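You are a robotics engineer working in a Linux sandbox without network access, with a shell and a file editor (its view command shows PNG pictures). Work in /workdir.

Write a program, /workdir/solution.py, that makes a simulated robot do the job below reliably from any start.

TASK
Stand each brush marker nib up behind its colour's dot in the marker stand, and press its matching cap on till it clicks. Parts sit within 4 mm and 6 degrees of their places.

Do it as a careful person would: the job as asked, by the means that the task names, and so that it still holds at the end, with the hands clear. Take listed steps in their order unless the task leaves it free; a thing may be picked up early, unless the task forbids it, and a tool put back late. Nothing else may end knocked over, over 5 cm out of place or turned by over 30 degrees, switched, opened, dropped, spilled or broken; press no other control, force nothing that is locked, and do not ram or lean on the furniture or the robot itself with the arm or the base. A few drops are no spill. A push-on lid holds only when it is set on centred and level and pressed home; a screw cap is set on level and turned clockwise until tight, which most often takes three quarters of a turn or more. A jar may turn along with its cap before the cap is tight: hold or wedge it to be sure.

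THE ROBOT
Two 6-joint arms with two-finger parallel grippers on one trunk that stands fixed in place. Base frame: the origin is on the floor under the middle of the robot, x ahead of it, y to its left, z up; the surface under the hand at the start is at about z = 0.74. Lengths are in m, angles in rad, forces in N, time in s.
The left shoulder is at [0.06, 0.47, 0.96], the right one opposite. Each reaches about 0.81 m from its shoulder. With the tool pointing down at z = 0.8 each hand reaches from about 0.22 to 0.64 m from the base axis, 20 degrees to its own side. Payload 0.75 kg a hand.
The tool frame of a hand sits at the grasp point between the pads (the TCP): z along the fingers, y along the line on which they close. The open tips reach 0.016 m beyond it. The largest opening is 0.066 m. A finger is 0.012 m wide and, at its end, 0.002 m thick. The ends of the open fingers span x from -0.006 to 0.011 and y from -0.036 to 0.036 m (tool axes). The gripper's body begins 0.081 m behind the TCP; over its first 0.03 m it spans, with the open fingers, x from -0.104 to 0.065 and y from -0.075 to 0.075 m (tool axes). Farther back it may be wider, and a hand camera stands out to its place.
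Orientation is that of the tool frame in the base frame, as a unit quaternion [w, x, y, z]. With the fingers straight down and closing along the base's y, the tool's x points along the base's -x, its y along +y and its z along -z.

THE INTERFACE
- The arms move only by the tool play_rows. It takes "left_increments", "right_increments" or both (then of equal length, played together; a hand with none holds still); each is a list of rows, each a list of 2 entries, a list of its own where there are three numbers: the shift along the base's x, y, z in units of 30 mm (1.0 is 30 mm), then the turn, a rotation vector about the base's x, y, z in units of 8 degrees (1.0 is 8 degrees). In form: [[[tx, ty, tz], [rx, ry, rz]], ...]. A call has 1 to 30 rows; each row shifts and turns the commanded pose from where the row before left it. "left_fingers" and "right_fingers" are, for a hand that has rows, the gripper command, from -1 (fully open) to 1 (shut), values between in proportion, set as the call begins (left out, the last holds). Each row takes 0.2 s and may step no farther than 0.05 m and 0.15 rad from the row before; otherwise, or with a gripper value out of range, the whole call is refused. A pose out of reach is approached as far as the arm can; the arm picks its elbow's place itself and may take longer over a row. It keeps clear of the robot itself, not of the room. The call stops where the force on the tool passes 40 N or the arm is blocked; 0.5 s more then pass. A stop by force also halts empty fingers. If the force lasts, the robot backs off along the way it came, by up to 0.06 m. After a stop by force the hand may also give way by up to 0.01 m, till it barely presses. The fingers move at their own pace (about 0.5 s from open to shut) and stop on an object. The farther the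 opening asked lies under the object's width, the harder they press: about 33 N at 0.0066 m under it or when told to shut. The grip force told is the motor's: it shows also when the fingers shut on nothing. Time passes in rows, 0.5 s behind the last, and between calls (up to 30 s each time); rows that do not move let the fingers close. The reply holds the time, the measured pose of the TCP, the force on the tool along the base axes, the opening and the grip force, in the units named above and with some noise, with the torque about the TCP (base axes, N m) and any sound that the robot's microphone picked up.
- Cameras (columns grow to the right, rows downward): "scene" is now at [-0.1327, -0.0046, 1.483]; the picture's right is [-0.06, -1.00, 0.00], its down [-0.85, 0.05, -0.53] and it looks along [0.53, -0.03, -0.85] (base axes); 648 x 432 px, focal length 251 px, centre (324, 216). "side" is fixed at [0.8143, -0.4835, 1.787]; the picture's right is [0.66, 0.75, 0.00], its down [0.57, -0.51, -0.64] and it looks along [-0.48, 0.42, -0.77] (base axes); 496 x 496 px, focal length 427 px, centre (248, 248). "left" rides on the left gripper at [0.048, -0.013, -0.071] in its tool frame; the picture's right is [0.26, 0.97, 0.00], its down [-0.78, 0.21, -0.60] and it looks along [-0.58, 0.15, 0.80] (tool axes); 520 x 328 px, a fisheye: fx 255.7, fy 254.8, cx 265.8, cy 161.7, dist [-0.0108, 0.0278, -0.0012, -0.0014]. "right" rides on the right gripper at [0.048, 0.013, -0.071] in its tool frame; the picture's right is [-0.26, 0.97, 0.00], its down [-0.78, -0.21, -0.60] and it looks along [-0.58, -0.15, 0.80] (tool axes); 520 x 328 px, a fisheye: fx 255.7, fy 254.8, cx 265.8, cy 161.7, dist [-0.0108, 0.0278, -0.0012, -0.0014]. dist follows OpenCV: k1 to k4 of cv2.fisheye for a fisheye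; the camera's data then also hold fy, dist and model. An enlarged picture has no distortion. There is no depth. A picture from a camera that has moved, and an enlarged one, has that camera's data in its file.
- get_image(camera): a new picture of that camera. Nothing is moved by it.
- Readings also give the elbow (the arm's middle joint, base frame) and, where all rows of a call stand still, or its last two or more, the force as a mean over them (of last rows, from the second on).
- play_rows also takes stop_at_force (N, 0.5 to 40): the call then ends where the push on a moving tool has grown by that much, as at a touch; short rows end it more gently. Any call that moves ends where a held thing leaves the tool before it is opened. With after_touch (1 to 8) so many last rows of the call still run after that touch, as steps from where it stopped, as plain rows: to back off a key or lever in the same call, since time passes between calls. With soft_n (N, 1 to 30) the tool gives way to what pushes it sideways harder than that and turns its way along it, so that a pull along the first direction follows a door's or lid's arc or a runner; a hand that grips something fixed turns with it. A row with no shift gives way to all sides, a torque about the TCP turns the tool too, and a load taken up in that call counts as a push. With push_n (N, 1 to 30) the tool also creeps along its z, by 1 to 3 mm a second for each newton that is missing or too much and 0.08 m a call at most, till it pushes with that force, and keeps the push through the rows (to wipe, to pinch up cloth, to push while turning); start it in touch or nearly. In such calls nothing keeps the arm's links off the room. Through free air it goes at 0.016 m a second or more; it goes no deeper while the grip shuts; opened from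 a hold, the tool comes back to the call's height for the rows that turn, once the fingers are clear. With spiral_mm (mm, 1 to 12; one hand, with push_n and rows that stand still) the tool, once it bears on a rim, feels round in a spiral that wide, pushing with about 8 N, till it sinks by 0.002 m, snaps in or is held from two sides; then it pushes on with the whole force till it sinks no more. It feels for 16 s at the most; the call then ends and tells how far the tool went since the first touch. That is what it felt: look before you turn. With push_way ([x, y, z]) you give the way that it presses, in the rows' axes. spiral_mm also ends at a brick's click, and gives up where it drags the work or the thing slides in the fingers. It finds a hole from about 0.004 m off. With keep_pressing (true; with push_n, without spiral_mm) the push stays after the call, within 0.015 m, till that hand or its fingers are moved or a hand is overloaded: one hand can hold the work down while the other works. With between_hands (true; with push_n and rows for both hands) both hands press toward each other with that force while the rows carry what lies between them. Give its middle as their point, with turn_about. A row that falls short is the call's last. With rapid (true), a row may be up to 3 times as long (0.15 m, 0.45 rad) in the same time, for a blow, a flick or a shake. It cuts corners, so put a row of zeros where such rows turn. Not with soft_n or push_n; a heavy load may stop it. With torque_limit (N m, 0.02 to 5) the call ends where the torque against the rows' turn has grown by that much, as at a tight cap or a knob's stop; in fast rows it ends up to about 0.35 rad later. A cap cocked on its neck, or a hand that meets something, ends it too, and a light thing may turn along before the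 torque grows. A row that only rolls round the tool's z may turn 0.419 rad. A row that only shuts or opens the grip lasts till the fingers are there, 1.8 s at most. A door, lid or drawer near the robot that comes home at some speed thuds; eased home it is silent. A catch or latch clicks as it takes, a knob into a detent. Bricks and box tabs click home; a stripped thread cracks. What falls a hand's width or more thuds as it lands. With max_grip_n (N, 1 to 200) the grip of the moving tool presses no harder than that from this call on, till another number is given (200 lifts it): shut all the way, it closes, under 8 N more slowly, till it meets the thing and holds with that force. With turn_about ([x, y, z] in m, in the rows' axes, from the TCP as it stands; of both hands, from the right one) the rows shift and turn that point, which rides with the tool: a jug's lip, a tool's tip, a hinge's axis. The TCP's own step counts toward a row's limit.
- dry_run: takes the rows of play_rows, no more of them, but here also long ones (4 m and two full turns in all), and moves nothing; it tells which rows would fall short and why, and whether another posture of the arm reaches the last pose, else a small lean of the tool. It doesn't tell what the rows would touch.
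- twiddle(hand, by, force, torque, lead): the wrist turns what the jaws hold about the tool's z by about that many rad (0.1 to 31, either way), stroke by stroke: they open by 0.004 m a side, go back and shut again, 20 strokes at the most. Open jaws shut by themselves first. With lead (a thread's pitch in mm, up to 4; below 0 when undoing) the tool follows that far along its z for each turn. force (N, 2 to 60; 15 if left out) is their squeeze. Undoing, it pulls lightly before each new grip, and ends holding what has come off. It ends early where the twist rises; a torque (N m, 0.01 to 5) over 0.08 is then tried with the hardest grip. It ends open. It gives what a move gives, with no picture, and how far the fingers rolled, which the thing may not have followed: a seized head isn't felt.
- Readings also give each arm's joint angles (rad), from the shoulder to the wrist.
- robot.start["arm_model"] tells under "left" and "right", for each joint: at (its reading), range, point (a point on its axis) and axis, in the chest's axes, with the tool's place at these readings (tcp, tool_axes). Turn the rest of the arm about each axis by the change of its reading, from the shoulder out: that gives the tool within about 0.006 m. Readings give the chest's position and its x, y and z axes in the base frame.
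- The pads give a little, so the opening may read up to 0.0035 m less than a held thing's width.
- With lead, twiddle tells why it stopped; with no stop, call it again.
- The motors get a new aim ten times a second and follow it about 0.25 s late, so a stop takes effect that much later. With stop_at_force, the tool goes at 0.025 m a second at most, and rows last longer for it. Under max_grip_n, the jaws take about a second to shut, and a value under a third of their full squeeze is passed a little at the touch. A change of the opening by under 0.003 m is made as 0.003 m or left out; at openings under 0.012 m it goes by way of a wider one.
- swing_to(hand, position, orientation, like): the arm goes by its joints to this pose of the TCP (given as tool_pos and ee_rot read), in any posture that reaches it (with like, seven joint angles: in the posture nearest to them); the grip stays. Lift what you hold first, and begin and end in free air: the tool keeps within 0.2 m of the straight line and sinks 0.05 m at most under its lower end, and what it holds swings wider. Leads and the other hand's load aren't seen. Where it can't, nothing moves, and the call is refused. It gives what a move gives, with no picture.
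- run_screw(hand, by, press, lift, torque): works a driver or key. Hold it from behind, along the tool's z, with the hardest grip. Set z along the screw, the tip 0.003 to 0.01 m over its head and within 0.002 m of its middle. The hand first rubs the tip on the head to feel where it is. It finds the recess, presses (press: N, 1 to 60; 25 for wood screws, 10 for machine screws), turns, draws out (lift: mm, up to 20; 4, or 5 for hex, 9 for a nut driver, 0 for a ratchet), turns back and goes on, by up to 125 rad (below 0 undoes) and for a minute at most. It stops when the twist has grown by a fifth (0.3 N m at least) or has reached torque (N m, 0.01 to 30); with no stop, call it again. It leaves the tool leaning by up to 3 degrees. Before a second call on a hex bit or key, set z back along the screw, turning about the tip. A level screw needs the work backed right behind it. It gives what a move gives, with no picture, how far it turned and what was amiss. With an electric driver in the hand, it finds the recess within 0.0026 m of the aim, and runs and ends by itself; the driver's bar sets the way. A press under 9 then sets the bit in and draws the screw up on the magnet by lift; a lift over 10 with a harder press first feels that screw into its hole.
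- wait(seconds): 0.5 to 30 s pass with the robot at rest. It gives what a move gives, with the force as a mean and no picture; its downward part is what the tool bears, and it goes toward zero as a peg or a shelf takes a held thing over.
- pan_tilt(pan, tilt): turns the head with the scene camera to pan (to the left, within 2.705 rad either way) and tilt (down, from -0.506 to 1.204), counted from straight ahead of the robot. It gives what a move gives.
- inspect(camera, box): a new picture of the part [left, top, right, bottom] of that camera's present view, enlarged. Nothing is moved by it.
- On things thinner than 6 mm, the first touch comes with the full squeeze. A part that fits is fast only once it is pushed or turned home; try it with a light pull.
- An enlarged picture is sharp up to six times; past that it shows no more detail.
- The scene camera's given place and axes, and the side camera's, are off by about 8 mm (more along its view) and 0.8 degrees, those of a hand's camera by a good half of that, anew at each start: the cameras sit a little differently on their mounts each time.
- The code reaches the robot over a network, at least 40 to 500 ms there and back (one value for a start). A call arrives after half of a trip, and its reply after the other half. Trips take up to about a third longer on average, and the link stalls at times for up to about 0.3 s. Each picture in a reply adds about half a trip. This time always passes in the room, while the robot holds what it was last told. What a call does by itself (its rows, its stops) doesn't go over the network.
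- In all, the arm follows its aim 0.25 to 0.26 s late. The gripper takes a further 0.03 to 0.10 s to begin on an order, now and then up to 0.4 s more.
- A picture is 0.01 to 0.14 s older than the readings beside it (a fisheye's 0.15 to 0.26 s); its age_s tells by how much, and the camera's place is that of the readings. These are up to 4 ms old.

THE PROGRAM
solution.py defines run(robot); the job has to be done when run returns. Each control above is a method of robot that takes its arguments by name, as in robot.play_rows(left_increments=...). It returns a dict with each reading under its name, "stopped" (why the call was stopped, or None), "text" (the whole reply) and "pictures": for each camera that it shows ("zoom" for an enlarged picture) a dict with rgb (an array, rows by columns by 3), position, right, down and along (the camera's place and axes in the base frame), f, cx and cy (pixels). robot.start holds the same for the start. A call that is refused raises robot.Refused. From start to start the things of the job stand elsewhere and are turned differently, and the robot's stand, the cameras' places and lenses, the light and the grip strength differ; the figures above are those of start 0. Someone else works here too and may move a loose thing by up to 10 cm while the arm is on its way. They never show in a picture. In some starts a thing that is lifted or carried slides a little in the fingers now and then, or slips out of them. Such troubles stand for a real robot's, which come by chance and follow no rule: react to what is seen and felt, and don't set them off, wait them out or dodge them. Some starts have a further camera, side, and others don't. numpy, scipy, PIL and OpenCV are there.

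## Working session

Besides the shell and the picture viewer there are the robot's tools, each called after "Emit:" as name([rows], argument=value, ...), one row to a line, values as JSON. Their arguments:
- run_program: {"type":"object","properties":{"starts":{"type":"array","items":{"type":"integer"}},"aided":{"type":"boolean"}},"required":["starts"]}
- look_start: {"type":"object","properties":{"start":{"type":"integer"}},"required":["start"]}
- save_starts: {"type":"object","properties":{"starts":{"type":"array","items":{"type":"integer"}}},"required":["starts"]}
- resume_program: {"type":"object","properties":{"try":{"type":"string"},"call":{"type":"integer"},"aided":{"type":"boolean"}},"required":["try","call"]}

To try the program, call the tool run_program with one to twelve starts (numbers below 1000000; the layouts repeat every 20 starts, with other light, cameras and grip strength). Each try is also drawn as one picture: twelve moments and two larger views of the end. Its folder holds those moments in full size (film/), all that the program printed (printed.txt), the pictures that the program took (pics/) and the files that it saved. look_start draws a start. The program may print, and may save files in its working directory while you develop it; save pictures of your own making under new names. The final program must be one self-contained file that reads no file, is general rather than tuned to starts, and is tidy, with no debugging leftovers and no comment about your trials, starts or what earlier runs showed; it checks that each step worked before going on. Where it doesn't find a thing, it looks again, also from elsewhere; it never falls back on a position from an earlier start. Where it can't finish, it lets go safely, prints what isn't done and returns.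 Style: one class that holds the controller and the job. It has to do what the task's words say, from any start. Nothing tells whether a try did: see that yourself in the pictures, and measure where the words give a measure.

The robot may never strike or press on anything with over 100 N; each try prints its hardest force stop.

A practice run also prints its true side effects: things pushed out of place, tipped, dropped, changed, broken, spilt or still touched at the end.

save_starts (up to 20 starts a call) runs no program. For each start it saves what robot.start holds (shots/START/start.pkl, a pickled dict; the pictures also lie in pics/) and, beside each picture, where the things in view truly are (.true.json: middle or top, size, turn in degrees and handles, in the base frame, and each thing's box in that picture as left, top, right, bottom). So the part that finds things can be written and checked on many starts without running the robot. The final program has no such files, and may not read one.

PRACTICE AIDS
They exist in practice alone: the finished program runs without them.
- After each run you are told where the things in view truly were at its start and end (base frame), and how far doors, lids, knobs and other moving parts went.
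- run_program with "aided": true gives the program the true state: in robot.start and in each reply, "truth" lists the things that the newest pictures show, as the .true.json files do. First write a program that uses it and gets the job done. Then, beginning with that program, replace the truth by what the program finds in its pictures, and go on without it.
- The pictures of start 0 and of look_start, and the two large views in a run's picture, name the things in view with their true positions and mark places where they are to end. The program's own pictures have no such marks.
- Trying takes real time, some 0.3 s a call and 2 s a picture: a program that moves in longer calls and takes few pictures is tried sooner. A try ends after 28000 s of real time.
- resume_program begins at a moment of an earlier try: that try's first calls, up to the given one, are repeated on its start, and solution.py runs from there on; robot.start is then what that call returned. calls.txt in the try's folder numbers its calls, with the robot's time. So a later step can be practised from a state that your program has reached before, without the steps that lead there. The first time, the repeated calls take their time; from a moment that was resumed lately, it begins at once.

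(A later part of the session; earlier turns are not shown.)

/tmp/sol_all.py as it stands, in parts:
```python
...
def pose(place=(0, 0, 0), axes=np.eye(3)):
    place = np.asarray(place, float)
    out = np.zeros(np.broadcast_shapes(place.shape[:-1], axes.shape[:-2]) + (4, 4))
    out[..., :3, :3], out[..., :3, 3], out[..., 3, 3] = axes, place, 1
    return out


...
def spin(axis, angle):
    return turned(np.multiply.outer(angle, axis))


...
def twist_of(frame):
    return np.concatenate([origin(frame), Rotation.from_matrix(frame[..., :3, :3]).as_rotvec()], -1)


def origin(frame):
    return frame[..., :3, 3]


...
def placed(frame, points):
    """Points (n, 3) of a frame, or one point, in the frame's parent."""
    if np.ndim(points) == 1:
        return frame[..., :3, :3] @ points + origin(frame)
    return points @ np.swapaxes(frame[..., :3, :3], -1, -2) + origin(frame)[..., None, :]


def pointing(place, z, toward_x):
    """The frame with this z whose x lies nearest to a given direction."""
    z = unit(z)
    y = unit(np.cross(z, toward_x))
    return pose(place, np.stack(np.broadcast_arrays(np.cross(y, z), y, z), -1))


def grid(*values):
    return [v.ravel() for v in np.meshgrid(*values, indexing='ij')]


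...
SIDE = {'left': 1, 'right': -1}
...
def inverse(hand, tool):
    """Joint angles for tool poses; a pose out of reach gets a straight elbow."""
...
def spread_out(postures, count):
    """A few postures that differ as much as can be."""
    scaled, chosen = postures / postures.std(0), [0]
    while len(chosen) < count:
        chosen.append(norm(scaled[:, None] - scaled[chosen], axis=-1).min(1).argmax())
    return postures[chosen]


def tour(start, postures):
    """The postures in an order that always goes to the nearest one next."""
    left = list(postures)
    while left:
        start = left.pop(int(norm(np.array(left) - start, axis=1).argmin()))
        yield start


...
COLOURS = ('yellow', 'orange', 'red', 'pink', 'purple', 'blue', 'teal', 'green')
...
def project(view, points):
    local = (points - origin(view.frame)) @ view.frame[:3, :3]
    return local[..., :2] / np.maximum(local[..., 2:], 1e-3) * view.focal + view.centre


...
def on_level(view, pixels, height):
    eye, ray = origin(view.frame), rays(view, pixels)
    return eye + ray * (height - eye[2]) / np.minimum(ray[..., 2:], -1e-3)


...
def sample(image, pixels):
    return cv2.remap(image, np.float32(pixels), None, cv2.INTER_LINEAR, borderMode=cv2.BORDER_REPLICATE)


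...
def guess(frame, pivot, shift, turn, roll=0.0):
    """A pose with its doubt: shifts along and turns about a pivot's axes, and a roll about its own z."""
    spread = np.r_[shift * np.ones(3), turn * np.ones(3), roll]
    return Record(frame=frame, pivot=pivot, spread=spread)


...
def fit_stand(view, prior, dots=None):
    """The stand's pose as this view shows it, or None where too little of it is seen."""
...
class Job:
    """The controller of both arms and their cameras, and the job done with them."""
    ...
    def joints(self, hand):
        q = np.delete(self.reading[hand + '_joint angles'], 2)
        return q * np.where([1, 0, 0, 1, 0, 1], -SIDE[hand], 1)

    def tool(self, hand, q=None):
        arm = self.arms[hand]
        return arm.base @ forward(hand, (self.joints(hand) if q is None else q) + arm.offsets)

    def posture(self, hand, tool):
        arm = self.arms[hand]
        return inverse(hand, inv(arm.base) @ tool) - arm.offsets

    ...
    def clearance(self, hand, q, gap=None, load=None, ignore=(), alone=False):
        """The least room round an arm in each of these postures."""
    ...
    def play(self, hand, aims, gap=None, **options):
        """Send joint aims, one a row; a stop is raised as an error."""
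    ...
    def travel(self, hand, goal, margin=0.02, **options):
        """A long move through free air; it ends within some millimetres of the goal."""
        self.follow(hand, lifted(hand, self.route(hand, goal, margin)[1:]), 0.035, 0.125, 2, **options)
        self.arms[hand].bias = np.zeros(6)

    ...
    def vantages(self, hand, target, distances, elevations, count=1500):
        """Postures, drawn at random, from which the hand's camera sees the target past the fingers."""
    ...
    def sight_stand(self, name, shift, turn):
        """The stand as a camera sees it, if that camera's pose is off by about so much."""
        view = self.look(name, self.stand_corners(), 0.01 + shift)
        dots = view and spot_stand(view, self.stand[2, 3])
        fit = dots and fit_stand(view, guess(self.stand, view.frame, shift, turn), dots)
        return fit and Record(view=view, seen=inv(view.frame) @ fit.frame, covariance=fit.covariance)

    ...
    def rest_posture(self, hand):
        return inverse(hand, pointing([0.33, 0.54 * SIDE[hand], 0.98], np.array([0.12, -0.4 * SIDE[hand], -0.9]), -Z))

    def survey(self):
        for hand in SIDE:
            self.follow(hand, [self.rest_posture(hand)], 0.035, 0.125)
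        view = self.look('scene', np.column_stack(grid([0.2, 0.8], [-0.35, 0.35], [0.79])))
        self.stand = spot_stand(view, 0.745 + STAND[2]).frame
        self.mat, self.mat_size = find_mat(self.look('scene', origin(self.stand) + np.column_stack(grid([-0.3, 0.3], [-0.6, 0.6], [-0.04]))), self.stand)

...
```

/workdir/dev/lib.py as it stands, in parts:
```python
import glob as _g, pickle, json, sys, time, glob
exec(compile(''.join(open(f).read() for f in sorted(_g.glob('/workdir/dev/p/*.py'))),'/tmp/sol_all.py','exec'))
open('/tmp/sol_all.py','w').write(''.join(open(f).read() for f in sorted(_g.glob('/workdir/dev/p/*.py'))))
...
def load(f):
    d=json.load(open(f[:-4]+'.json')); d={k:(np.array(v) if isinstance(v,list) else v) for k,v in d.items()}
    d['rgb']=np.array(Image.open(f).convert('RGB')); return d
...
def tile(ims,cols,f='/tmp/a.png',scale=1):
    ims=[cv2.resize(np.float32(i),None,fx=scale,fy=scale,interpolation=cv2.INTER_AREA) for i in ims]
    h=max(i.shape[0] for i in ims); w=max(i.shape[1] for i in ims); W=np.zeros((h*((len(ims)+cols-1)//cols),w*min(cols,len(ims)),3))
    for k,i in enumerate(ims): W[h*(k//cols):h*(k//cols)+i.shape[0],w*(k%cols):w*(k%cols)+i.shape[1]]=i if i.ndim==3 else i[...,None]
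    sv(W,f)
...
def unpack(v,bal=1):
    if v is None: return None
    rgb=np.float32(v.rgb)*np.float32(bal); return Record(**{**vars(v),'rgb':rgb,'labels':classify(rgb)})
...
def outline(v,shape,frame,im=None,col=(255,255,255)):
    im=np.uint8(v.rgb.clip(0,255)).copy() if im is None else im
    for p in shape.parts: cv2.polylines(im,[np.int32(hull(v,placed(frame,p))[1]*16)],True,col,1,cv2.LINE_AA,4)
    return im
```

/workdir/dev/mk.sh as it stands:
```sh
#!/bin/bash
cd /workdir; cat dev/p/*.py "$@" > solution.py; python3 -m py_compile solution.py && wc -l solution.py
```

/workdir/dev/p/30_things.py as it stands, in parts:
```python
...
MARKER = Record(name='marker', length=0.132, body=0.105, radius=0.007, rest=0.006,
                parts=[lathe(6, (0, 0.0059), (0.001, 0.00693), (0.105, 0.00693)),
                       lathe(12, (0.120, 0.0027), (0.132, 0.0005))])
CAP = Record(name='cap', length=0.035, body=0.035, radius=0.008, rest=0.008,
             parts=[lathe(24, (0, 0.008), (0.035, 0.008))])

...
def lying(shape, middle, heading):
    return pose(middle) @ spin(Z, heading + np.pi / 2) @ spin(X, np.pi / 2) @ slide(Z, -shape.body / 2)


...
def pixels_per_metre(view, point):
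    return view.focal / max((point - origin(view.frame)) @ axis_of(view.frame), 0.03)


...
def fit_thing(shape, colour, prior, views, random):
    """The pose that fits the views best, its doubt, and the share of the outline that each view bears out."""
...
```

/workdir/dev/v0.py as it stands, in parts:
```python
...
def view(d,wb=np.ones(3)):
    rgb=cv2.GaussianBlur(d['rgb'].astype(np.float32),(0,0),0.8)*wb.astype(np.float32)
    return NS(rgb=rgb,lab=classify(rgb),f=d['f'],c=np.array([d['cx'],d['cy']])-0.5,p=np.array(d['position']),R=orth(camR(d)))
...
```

View /tmp/a.png

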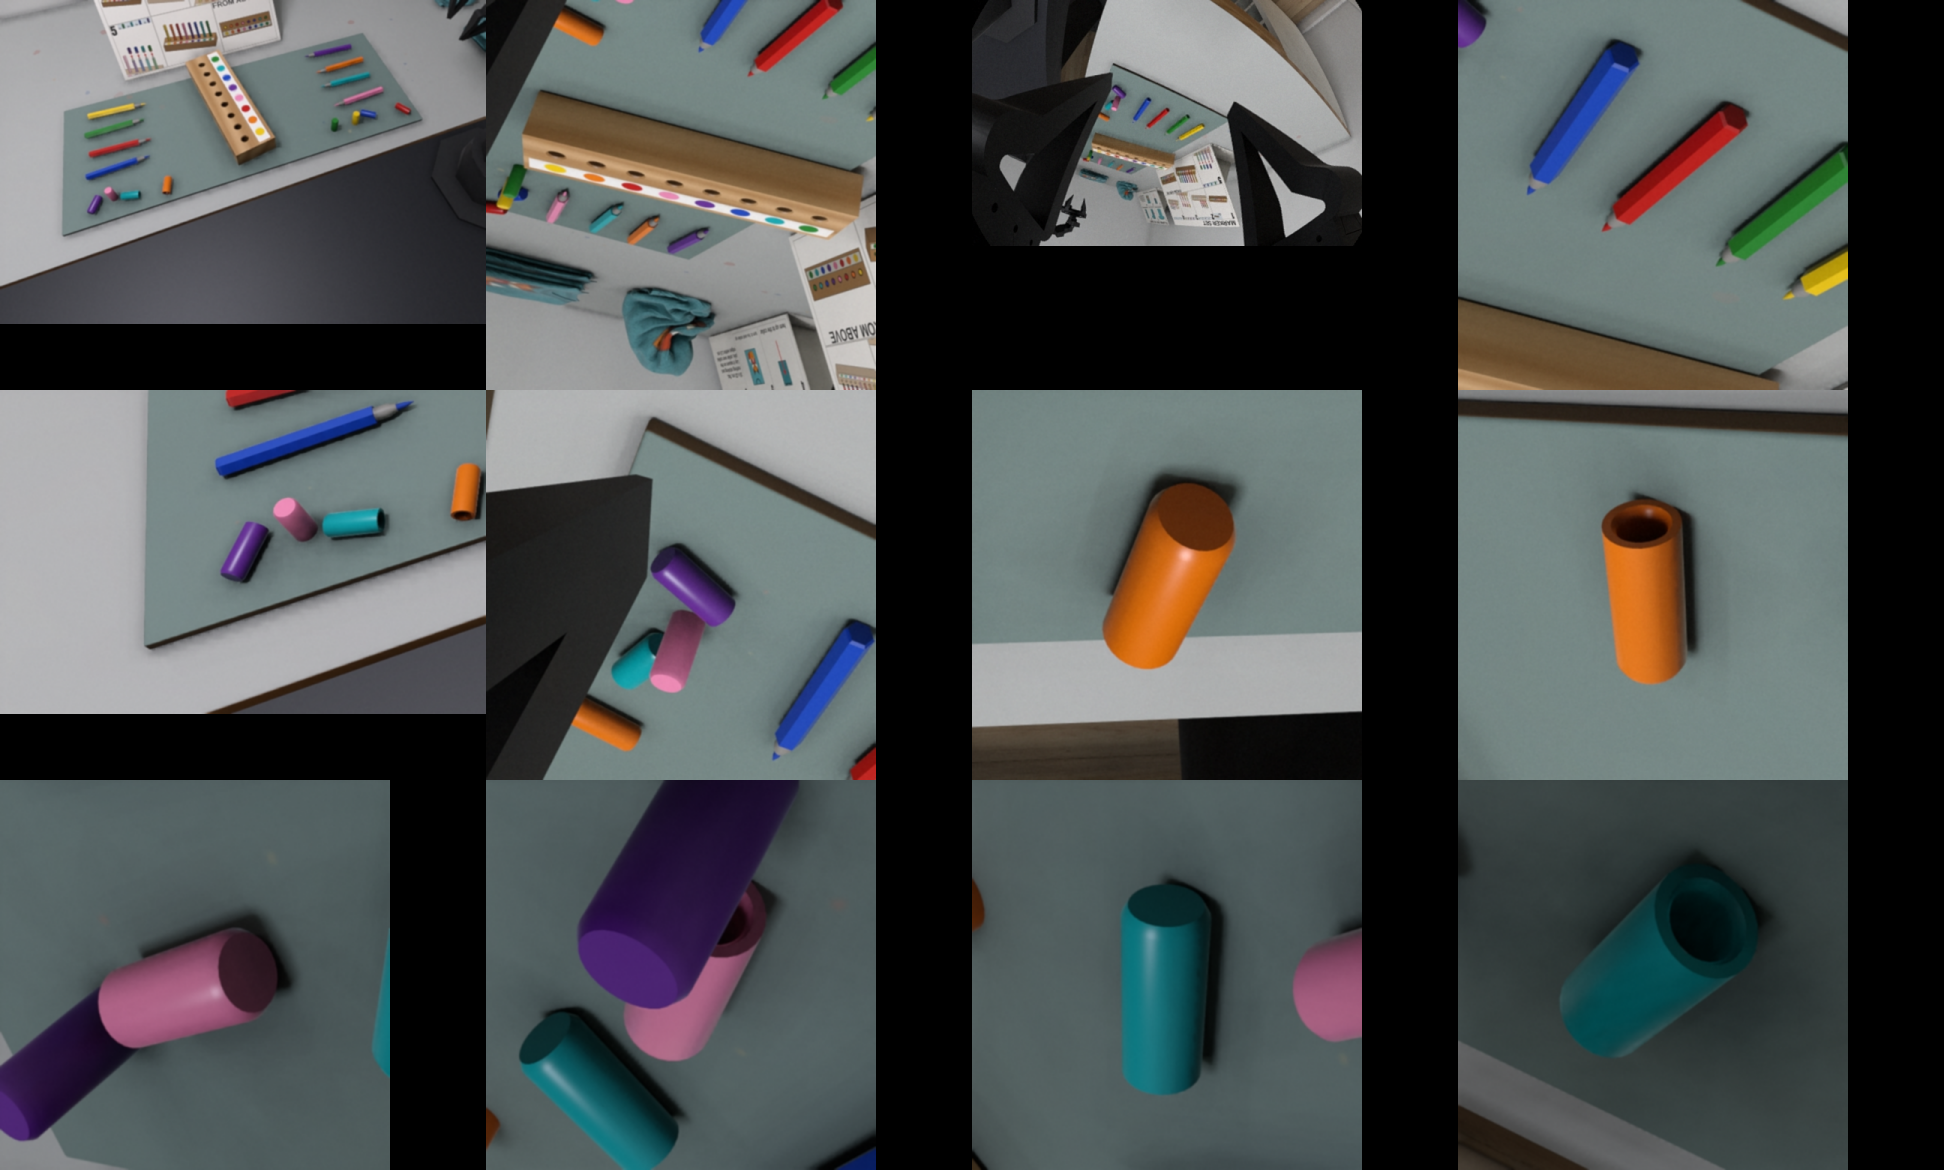

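```bash
cd /workdir; sed -i 's/parts=\[lathe(24, (0, 0.008), (0.035, 0.008))\]/parts=[lathe(24, (0, 0.008), (0.033, 0.008), (0.035, 0.0065))]/' dev/p/30_things.py
cat >> dev/p/30_things.py <<'E'
def patches(view, colour, height):
    """Where patches of a colour would lie at this height, and their areas there."""
    mask = cv2.morphologyEx(np.uint8(view.labels == colour), cv2.MORPH_CLOSE, np.ones((3, 3)))
    _, _, stats, middles = cv2.connectedComponentsWithStats(mask)
    places = on_level(view, middles[1:], height)
    return places, stats[1:, 4] / np.array([pixels_per_metre(view, place) for place in places]) ** 2


def resting_guesses(shape, ground):
    """The ways in which a thing can rest on level ground near a point."""
    headings = np.arange(6) * np.pi / 3 if shape is MARKER else np.arange(3) * np.pi / 3
    frames = [lying(shape, ground + shape.rest * Z, heading) for heading in headings]
    if shape is CAP:
        frames.append(pose(ground))
    return [guess(frame, pose(ground), (0.007, 0.007, 0.002), (0.004, 0.004, 0.4)) for frame in frames]


def unevenness(view, frame, height):
    """How unevenly lit an end of a cap is: the closed end is flat, the open one is a dark pit."""
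    radii, angles = grid([0.001, 0.003, 0.0045, 0.0056], np.arange(16) * np.pi / 8)
    disc = placed(spin(Z, angles), X) * radii[:, None] + height * Z
    light = sample(view.rgb, project(view, placed(frame, disc))[None])[0].max(-1)
    low, high = np.percentile(light, [10, 92])
    return (high - low) / (high + 5)


E
cat > /tmp/d1.py <<'E'
import sys; sys.path.insert(0,'/workdir/dev')
from lib import *
np.set_printoptions(precision=2)
rng=np.random.default_rng(0); T=[]
for n in (9,22,37):
    d=pickle.load(open(f'/workdir/runs/008_start{n}/data.pkl','rb')); st=d['state']['stand']; fl=st[2,3]-.044
    for name,t in d['truth'].items():
        if 'stand' in name: continue
        sh=CAP if 'cap' in name else MARKER; col=COLOURS.index(name.split()[0]); c=t['centre']+d['off']; V=[unpack(v) for v in d['things'][name] if v]
        P,A=patches(unpack(d['wide']),col,fl+.01); k=norm(P-c,axis=1).argmin(); g=np.r_[P[k,:2],fl]; t0=time.time()
        F=[fit_thing(sh,col,p,V,rng) for p in resting_guesses(sh,g)]; f=max(F,key=lambda f:f.shares.sum())
        s=''
        for m,v in d['close']:
            if m==name:
                v=unpack(v); ff=fit_thing(sh,col,guess(f.frame,pose(c),(.004,.004,.001),(.004,.004,.1)),[v],rng); h=.035*(placed(inv(ff.frame),origin(v.frame))[2]>0)
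                s+=' U %.2f(%.2f)'%(unevenness(v,ff.frame,h),ff.shares[0])
        if n==9 or sh is CAP: print(n,name[:6],sh.name,'area %.0f'%(A[k]*1e6),(placed(f.frame,sh.length/2*Z)-c)*1e3,'z %.1f'%f.frame[2,2],t['tilt'],f.likeness,f.shares,np.array([x.shares.sum() for x in F]),'%.1fs'%(time.time()-t0),s)
        if n==22 and sh is MARKER: T.append(outline(V[1],sh,f.frame))
tile(T,4,scale=.9)
E
python3 /tmp/d1.py
```

```text
9 yellow marker area 889 [ 1.59  0.75 -2.45] z -0.0 90 [0.72 0.87] [0.51 0.44] [0.85 0.85 0.85 0.95 0.94 0.94] 0.2s 
9 orange marker area 943 [ 0.58 -0.59 -1.24] z 0.0 90 [0.79 0.9 ] [0.33 0.68] [0.85 0.88 0.85 1.01 0.87 0.96] 0.2s 
9 red br marker area 1143 [ 0.16  0.12 -2.05] z 0.0 90 [0.84 0.88] [0.15 0.54] [0.69 0.58 0.56 0.68 0.67 0.67] 0.2s 
9 pink b marker area 1423 [-1.35 -3.27  2.62] z -0.0 90 [0.73 0.9 ] [0.42 0.56] [0.95 0.91 0.98 0.93 0.85 0.89] 0.2s 
9 purple marker area 1228 [ 0.36 -0.53 -1.35] z -0.0 90 [0.85 0.9 ] [0.5  0.57] [1.   1.06 0.98 0.97 0.98 0.94] 0.2s 
9 blue b marker area 1448 [-2.05 -0.68  2.38] z -0.0 90 [0.88 0.66] [0.55 0.74] [1.14 1.14 1.14 1.14 1.28 1.29] 0.2s 
9 teal b marker area 1281 [-0.18 -1.57  0.51] z -0.0 90 [0.83 0.87] [0.46 0.54] [0.9  1.   0.98 0.9  0.9  0.91] 0.2s 
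9 green  marker area 872 [-0.41  0.68 -2.47] z 0.0 90 [0.62 0.92] [0.13 0.54] [0.55 0.54 0.55 0.68 0.65 0.65] 0.2s 
9 yellow cap area 372 [-0.5   0.05  0.93] z 1.0 0 [0.9  0.87] [0.92 0.64] [0.81 0.82 0.85 1.56] 0.1s 
9 orange cap area 407 [-0.09  0.49 -2.64] z 0.0 90 [0.85 0.73] [0.75 0.41] [1.08 1.12 1.15 0.32] 0.2s  U 0.43(0.83) U 0.80(0.69)
9 red ma cap area 409 [-0.24 -1.27 -1.23] z -0.0 90 [0.82 0.88] [0.79 0.79] [1.42 1.44 1.59 0.4 ] 0.2s  U 0.47(0.83) U 0.66(0.58)
9 pink m cap area 455 [-0.87 -0.25 -2.1 ] z 1.0 0 [0.91 0.94] [0.72 0.9 ] [0.7  0.81 0.81 1.62] 0.1s 
9 purple cap area 563 [ 0.76  0.08 -2.63] z 0.0 90 [0.81 0.85] [0.51 0.53] [1.03 1.   1.02 0.24] 0.2s  U 0.35(0.58) U 0.68(0.47)
9 blue m cap area 501 [ 0.3  -0.77 -1.79] z -0.0 90 [0.86 0.88] [0.64 0.76] [1.37 1.39 1.41 0.27] 0.2s  U 0.15(0.80) U 0.67(0.52)
9 teal m cap area 569 [ 0.73  0.34 -2.72] z 0.0 90 [0.81 0.6 ] [0.69 0.52] [1.21 1.11 1.21 0.41] 0.2s  U 0.71(0.52) U 0.64(0.63)
22 yellow cap area 347 [-0.81 -0.63 -1.66] z 1.0 0 [0.9  0.78] [0.81 0.58] [0.75 0.71 0.81 1.39] 0.1s 
22 orange cap area 285 [-0.67 -0.89  0.71] z 1.0 0 [0.86 0.  ] [0.98 0.  ] [0.51 0.53 0.54 0.98] 0.1s 
22 red ma cap area 446 [ 0.13 -2.34 -2.76] z 0.0 90 [0.88 0.89] [0.59 0.59] [1.19 1.17 1.19 0.52] 0.2s  U 0.53(0.88) U 0.72(0.70)
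22 pink m cap area 677 [ 0.02  0.71 -2.37] z -0.0 90 [0.92 0.8 ] [0.54 0.46] [0.98 0.95 1.   0.46] 0.2s  U 0.61(0.59) U 0.24(0.52)
22 purple cap area 442 [-1.16 -1.03 -0.89] z 1.0 0 [0.88 0.93] [0.73 0.78] [0.81 0.83 0.83 1.51] 0.1s 
22 blue m cap area 437 [ 0.03 -0.9  -1.25] z 1.0 0 [0.93 0.64] [0.81 0.46] [0.56 0.52 0.52 1.27] 0.1s 
22 teal m cap area 648 [ 0.13 -0.61 -1.41] z -0.0 90 [0.9  0.39] [0.63 0.22] [0.83 0.85 0.83 0.26] 0.2s  U 0.51(0.63) U 0.63(0.25)
37 yellow cap area 464 [ 2.78  0.9  -0.73] z 0.0 90 [0.76 0.91] [0.66 0.58] [1.24 1.22 1.22 0.3 ] 0.2s  U 0.10(0.58) U 0.68(0.57)
37 orange cap area 205 [ 0.98 -0.04 -0.32] z 1.0 0 [0.8 0.9] [1. 1.] [0.9  1.02 1.   2.  ] 0.1s 
37 red ma cap area 459 [2.21 1.1  0.42] z 0.0 90 [0.74 0.8 ] [0.47 0.62] [1.08 1.09 1.09 0.29] 0.2s  U 0.52(0.74) U 0.87(0.53)
37 pink m cap area 356 [ 0.62 -0.04 -0.03] z 1.0 0 [0.9  0.94] [0.97 0.98] [0.87 0.96 0.92 1.95] 0.1s 
37 purple cap area 299 [ 0.92 -0.13 -0.08] z 1.0 0 [0.84 0.91] [0.9  0.85] [0.8  0.78 0.83 1.75] 0.1s 
37 blue m cap area 489 [ 2.45 -1.08 -0.48] z 1.0 0 [0.9  0.92] [0.62 0.73] [0.75 0.93 0.95 1.35] 0.1s 
37 teal m cap area 526 [ 0.46  0.11 -1.13] z -0.0 90 [0.93 0.56] [0.66 0.5 ] [1.16 1.12 1.09 0.32] 0.2s  U 0.08(0.70) U 0.22(0.43)
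```

View /tmp/a.png

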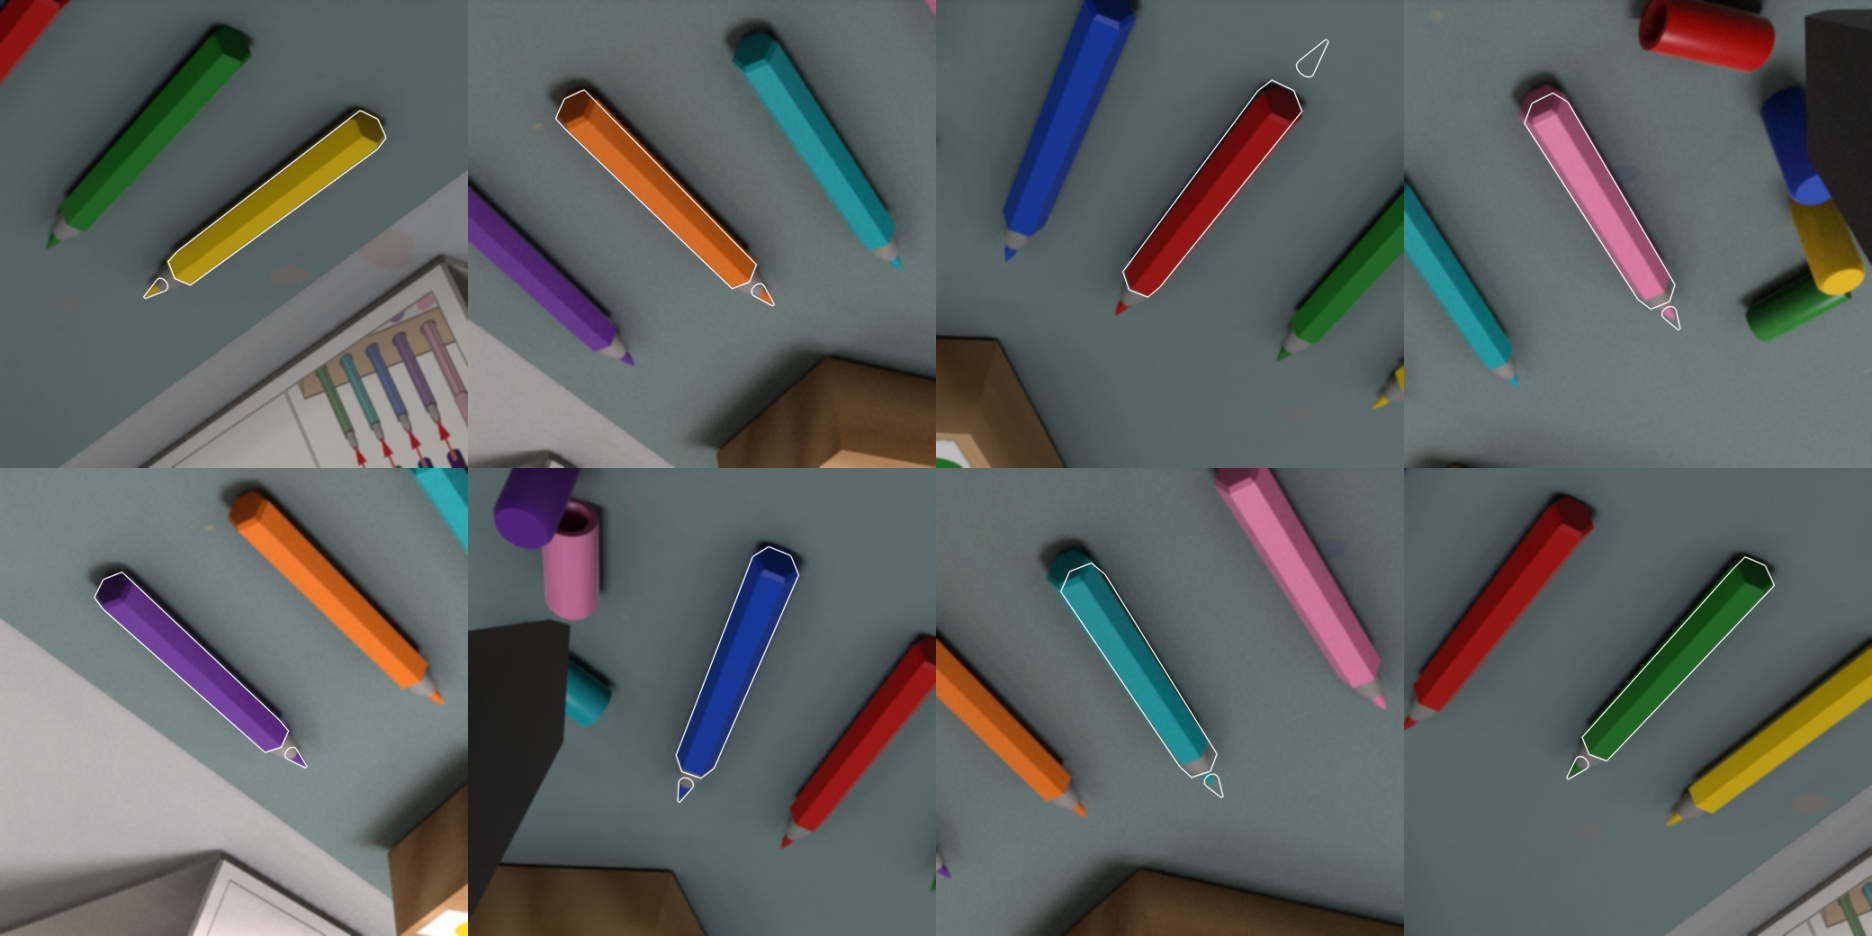

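```bash
cd /workdir; cat > /tmp/d2.py <<'E'
import sys; sys.path.insert(0,'/workdir/dev')
from lib import *
np.set_printoptions(precision=1)
rng=np.random.default_rng(0); T=[]
for n in (9,22):
    d=pickle.load(open(f'/workdir/runs/008_start{n}/data.pkl','rb')); st=d['state']['stand']; fl=st[2,3]-.044
    for c,v in [*d['stand'].items(),('wide',d['wide']),('half',d['halves'][0])]:
        v=unpack(v); f=fit_stand(v,guess(st,v.frame,.003,.006)); print(c,f and twist_of(inv(st)@f.frame)*1e3,v.focal,v.centre)
    for name,t in d['truth'].items():
        if 'brush' not in name: continue
        sh=MARKER; col=COLOURS.index(name.split()[0]); c=t['centre']+d['off']; V=[unpack(v) for v in d['things'][name] if v]; s=''
        for v in V:
            f=fit_thing(sh,col,guess(lying(sh,c+np.sign(c[1])*.0135*Y,-np.sign(c[1])*np.pi/2),pose(c),(.004,.004,1e-5),(1e-4,1e-4,.1)),[v],rng)
            s+=' %s %.2f'%((placed(f.frame,sh.length/2*Z)-c)[:2]*1e3,f.shares[0])
            if n==22 and col in(2,6): T.append(outline(v,sh,f.frame))
        print(n,name[:6],s)
tile(T,2,scale=1.3)
E
python3 /tmp/d2.py
```

```text
scene [-0.2  0.1  0.2 -0.2  0.4 -0.1] 1381.8 [571.5 226.3]
left [ 1.1  1.6 -2.  12.1  1.4  0.9] 980.9 [482.9  60. ]
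right [-0.5 -0.5 -1.3 -1.5  0.9 -1.6] 857.0 [123.  154.9]
wide [ 0.7  0.1 -0.9  1.4 -0.5  1.9] 512.9 [398.7 141.7]
half [-0.1  0.1  0.2  2.3  0.5  0. ] 645.5 [574.5  89.9]
9 yellow  [-0.   0.3] 0.52 [-2.1  5.1] 0.53
9 orange  [ 0.8 -0. ] 0.49 [-0.6 -1.9] 0.87
9 red br  [-0.1 -0.6] 0.56 [-1.5  4.4] 0.55
9 pink b  [0.6 0.4] 0.51 [-1.2 -2.1] 0.55
9 purple  [ 0.1 -0. ] 0.52 [-1.2 -1.8] 0.53
9 blue b  [-0.2  0.1] 0.55 [-1.6  5. ] 0.90
9 teal b  [1.2 0.6] 0.50 [-0.1 -1.7] 0.55
9 green   [-0.5 -0. ] 0.53 [-2.6  5.1] 0.55
scene [-0.   0.1  0.1 -0.6 -0.3  0.4] 1336.8 [572.9 -78.8]
left [ 0.3  0.2 -1.  -0.1  1.4  2.5] 1344.3 [682.3  74.8]
right [-0.4  0.8 -2.4  6.1  2.8 -2.8] 967.2 [ 11.9 132.6]
wide [ 0.2  0.1  0.2  1.7 -0.5  0.3] 456.9 [420.1  41.5]
half [-0.  -0.2 -0.3  2.9 -0.1 -0.7] 604.3 [615.6 -39.2]
22 yellow  [ 0.6 -0.5] 0.54 [-0.5  1. ] 0.58
22 orange  [-0.2 -0.5] 0.50 [-2.  -3.8] 0.53
22 red br  [ 0.4 -0. ] 0.53 [-1.7  2.7] 0.83
22 pink b  [-0.5  0.4] 0.51 [-1.4 -3.9] 0.88
22 purple  [ 0.1 -0.8] 0.54 [-1.5 -3.8] 0.56
22 blue b  [ 0.2 -0.5] 0.54 [-1.2  1.5] 0.89
22 teal b  [ 0.1 -0.1] 0.52 [-2.  -4.3] 0.60
22 green   [-0.  -0.2] 0.54 [-1.5  1.6] 0.56
```

View /tmp/a.png

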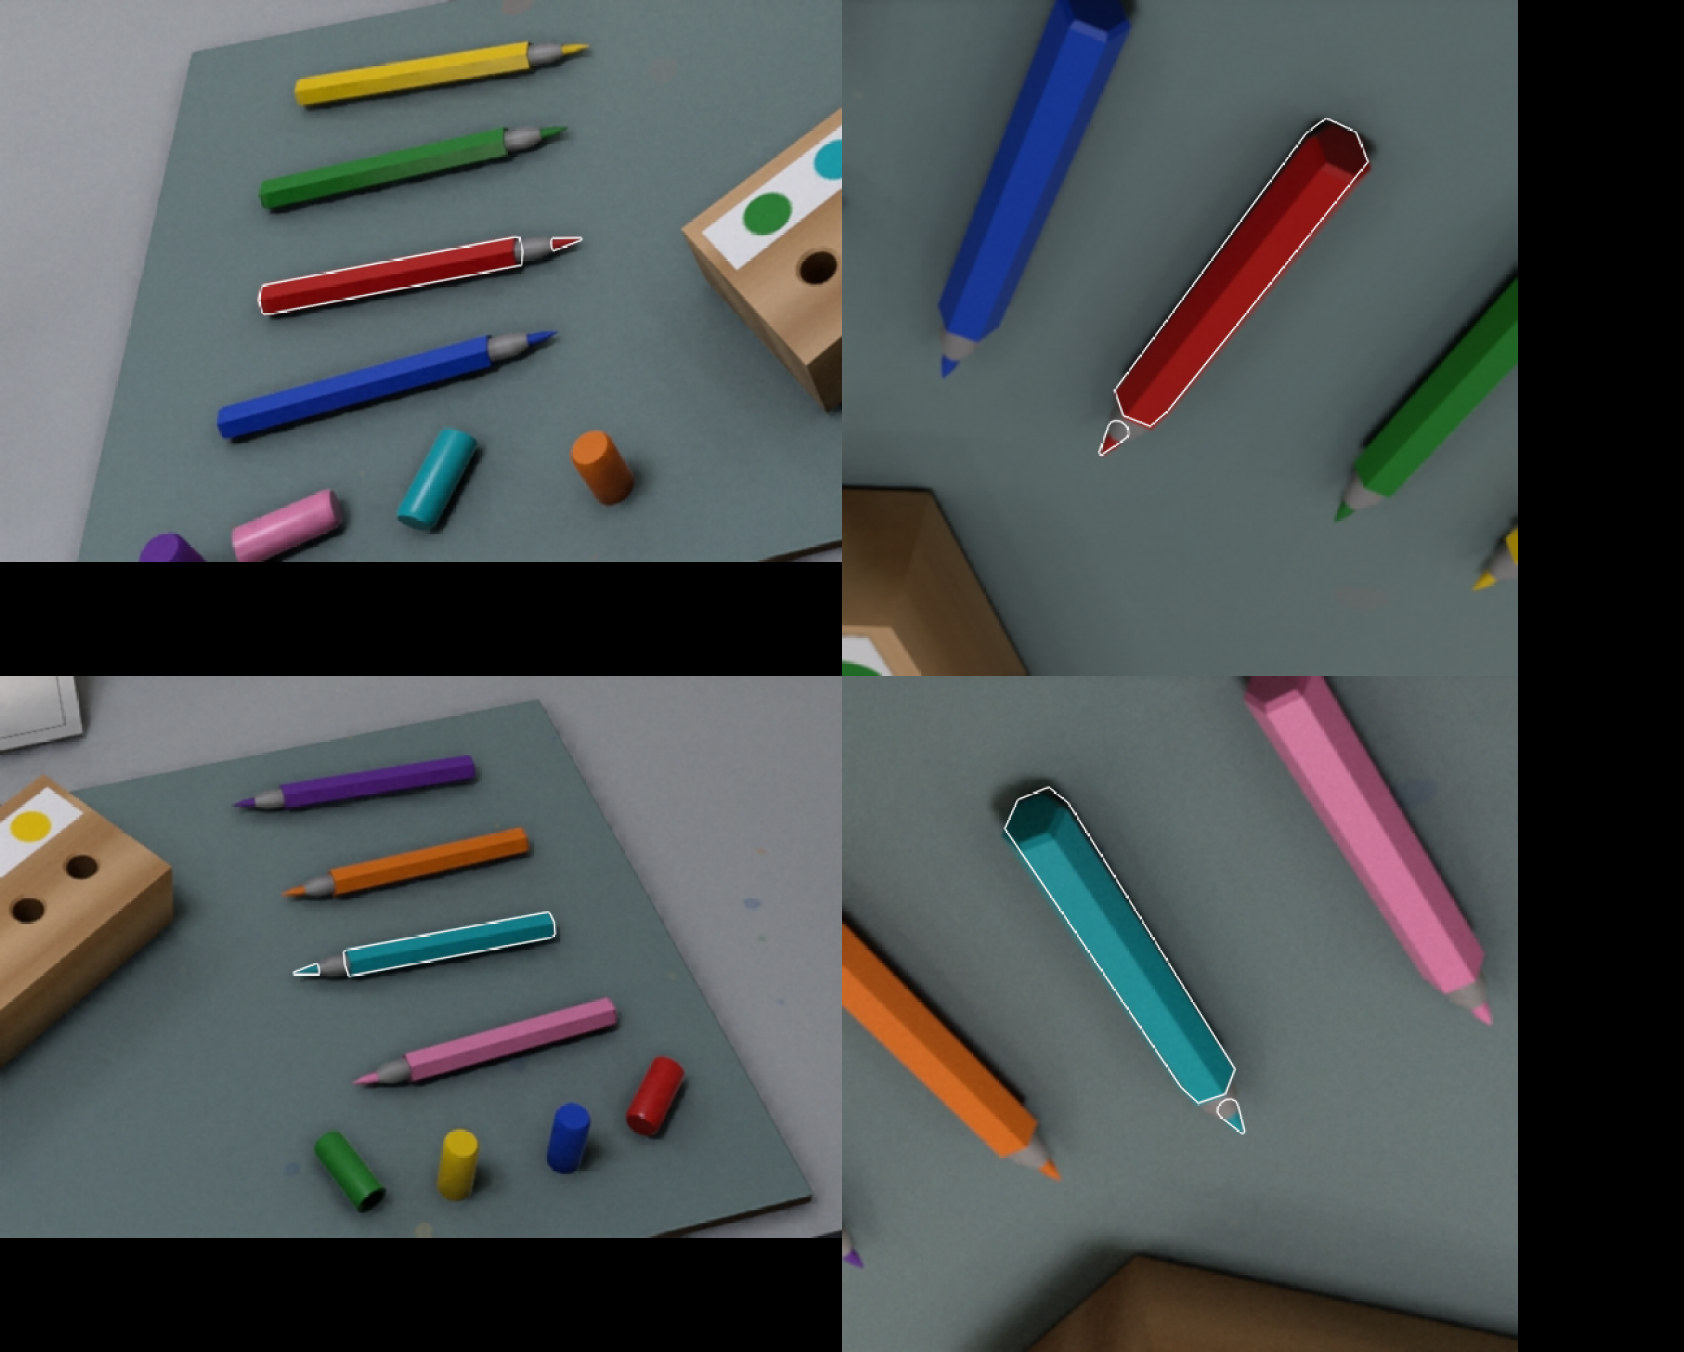

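```bash
cd /workdir; cat > dev/x3.py <<'E'
import pickle,time
np.set_printoptions(precision=1,suppress=True,linewidth=200)
def run(robot):
    j=Job(robot); j.survey(); shots=[]
    for h in SIDE:
        q=j.vantages(h,origin(j.stand),(0.17,0.62),(0.35,1.3),6000); q=q[(abs(q[:,3])<2.2)&(j.clearance(h,q)>0.05)&(origin(j.tool(h,q))[:,2]<1.1)&(origin(j.tool(h,q))[:,2]>.85)&(origin(j.tool(h,q))[:,0]>.2)]
        for g in [*tour(j.joints(h),spread_out(q,26)),j.rest_posture(h)]:
            q0=j.joints(h); j.travel(h,g,.05); s=j.sight_stand(h,.02,.08)
            if s: shots.append(Record(hand=h,q=j.joints(h),q0=q0,qc=inverse(h,j.arms[h].aim),seen=s.seen,cov=s.covariance))
    pickle.dump((shots,{h:a.mount for h,a in j.arms.items()},j.stand),open('shots.pkl','wb'))
    h='left'; T=pointing(origin(j.stand)+[-0.03,0.06,0.12],np.array([.7,-.5,-.8]),-Z); q=j.posture(h,T); q2=j.posture(h,pose([-.01,-.01,.03])@T); j.travel(h,q); log={}
    for n in (1,4,12):
        o=[]
        for i in range(7):
            j.play(h,np.r_[[q2]*4,np.linspace(q2,q,n+1)[1:],[q]]); o.append(j.joints(h)-q)
        log[n]=np.array(o)
    o=[]
    for i in range(12): j.play(h,q[None]); o.append(j.joints(h)-q)
    log['hold']=np.array(o); o=[]
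    for i in range(6): j.reading=robot.wait(seconds=2); o.append(j.joints(h)-q)
    log['wait']=np.array(o)
    pickle.dump(log,open('log.pkl','wb'))
E
dev/mk.sh dev/x3.py
```

```text
842 solution.py
```

Emit:
run_program(starts=[9,22], aided=true)

```text
start 9: the program ran to its end; ended at 283 s after 155 calls; force stops 0; side effects: none; picture: runs/009_start9/film.png
truly, at the start (base frame, m): marker stand middle [0.464, -0.068, 0.77], turned 9.0 degrees; yellow brush marker middle [0.551, 0.181, 0.754], turned 109.0 degrees; orange brush marker middle [0.491, -0.368, 0.754], turned 69.0 degrees; red brush marker middle [0.442, 0.183, 0.754], turned 110.0 degrees; pink brush marker middle [0.379, -0.367, 0.754], turned 71.0 degrees; purple brush marker middle [0.551, -0.361, 0.754], turned 66.0 degrees; blue brush marker middle [0.393, 0.191, 0.754], turned 114.0 degrees; teal brush marker middle [0.439, -0.36, 0.754], turned 67.0 degrees; green brush marker middle [0.501, 0.19, 0.754], turned 113.0 degrees; yellow marker cap middle [0.318, -0.329, 0.765], turned 89.0 degrees; orange marker cap middle [0.31, 0.101, 0.756], turned -14.0 degrees; red marker cap middle [0.309, -0.448, 0.756], turned 28.0 degrees; pink marker cap middle [0.325, 0.207, 0.765], turned 89.0 degrees; purple marker cap middle [0.319, 0.243, 0.756], turned 146.0 degrees; blue marker cap middle [0.324, -0.365, 0.756], turned 49.0 degrees; teal marker cap middle [0.314, 0.174, 0.756], turned 70.0 degrees
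truly, at the end (base frame, m): marker stand middle [0.464, -0.068, 0.77], turned 9.0 degrees; yellow brush marker middle [0.551, 0.181, 0.754], turned 109.0 degrees; orange brush marker middle [0.491, -0.368, 0.754], turned 69.0 degrees; red brush marker middle [0.442, 0.183, 0.754], turned 110.0 degrees; pink brush marker middle [0.379, -0.367, 0.754], turned 71.0 degrees; purple brush marker middle [0.551, -0.361, 0.754], turned 66.0 degrees; blue brush marker middle [0.393, 0.191, 0.754], turned 114.0 degrees; teal brush marker middle [0.439, -0.36, 0.754], turned 67.0 degrees; green brush marker middle [0.501, 0.19, 0.754], turned 113.0 degrees; yellow marker cap middle [0.318, -0.329, 0.765], turned 89.0 degrees; orange marker cap middle [0.31, 0.101, 0.756], turned -14.0 degrees; red marker cap middle [0.309, -0.448, 0.756], turned 28.0 degrees; pink marker cap middle [0.325, 0.207, 0.765], turned 89.0 degrees; purple marker cap middle [0.319, 0.243, 0.756], turned 146.0 degrees; blue marker cap middle [0.324, -0.365, 0.756], turned 49.0 degrees; teal marker cap middle [0.314, 0.174, 0.756], turned 70.0 degrees

start 22: the program ran to its end; ended at 377 s after 156 calls; force stops 0; side effects: none; picture: runs/009_start22/film.png
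truly, at the start (base frame, m): marker stand middle [0.403, 0.006, 0.77], turned 123.0 degrees; yellow brush marker middle [0.497, 0.281, 0.754], turned 100.0 degrees; orange brush marker middle [0.452, -0.27, 0.754], turned 80.0 degrees; red brush marker middle [0.388, 0.279, 0.754], turned 101.0 degrees; pink brush marker middle [0.34, -0.272, 0.754], turned 82.0 degrees; purple brush marker middle [0.511, -0.261, 0.754], turned 76.0 degrees; blue brush marker middle [0.339, 0.287, 0.754], turned 105.0 degrees; teal brush marker middle [0.4, -0.263, 0.754], turned 77.0 degrees; green brush marker middle [0.447, 0.288, 0.754], turned 103.0 degrees; yellow marker cap middle [0.278, -0.235, 0.765], turned 91.0 degrees; orange marker cap middle [0.272, 0.197, 0.765], turned 91.0 degrees; red marker cap middle [0.294, -0.337, 0.756], turned 132.0 degrees; pink marker cap middle [0.282, 0.319, 0.756], turned -73.0 degrees; purple marker cap middle [0.27, 0.353, 0.765], turned 91.0 degrees; blue marker cap middle [0.278, -0.287, 0.765], turned 91.0 degrees; teal marker cap middle [0.288, 0.264, 0.756], turned 155.0 degrees
truly, at the end (base frame, m): marker stand middle [0.403, 0.006, 0.77], turned 123.0 degrees; yellow brush marker middle [0.497, 0.281, 0.754], turned 100.0 degrees; orange brush marker middle [0.452, -0.27, 0.754], turned 80.0 degrees; red brush marker middle [0.388, 0.279, 0.754], turned 101.0 degrees; pink brush marker middle [0.34, -0.272, 0.754], turned 82.0 degrees; purple brush marker middle [0.511, -0.261, 0.754], turned 76.0 degrees; blue brush marker middle [0.339, 0.287, 0.754], turned 105.0 degrees; teal brush marker middle [0.4, -0.263, 0.754], turned 77.0 degrees; green brush marker middle [0.447, 0.288, 0.754], turned 103.0 degrees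; yellow marker cap middle [0.278, -0.235, 0.765], turned 91.0 degrees; orange marker cap middle [0.272, 0.197, 0.765], turned 91.0 degrees; red marker cap middle [0.294, -0.337, 0.756], turned 132.0 degrees; pink marker cap middle [0.282, 0.319, 0.756], turned -73.0 degrees; purple marker cap middle [0.27, 0.353, 0.765], turned 91.0 degrees; blue marker cap middle [0.278, -0.287, 0.765], turned 91.0 degrees; teal marker cap middle [0.288, 0.264, 0.756], turned 155.0 degrees
```

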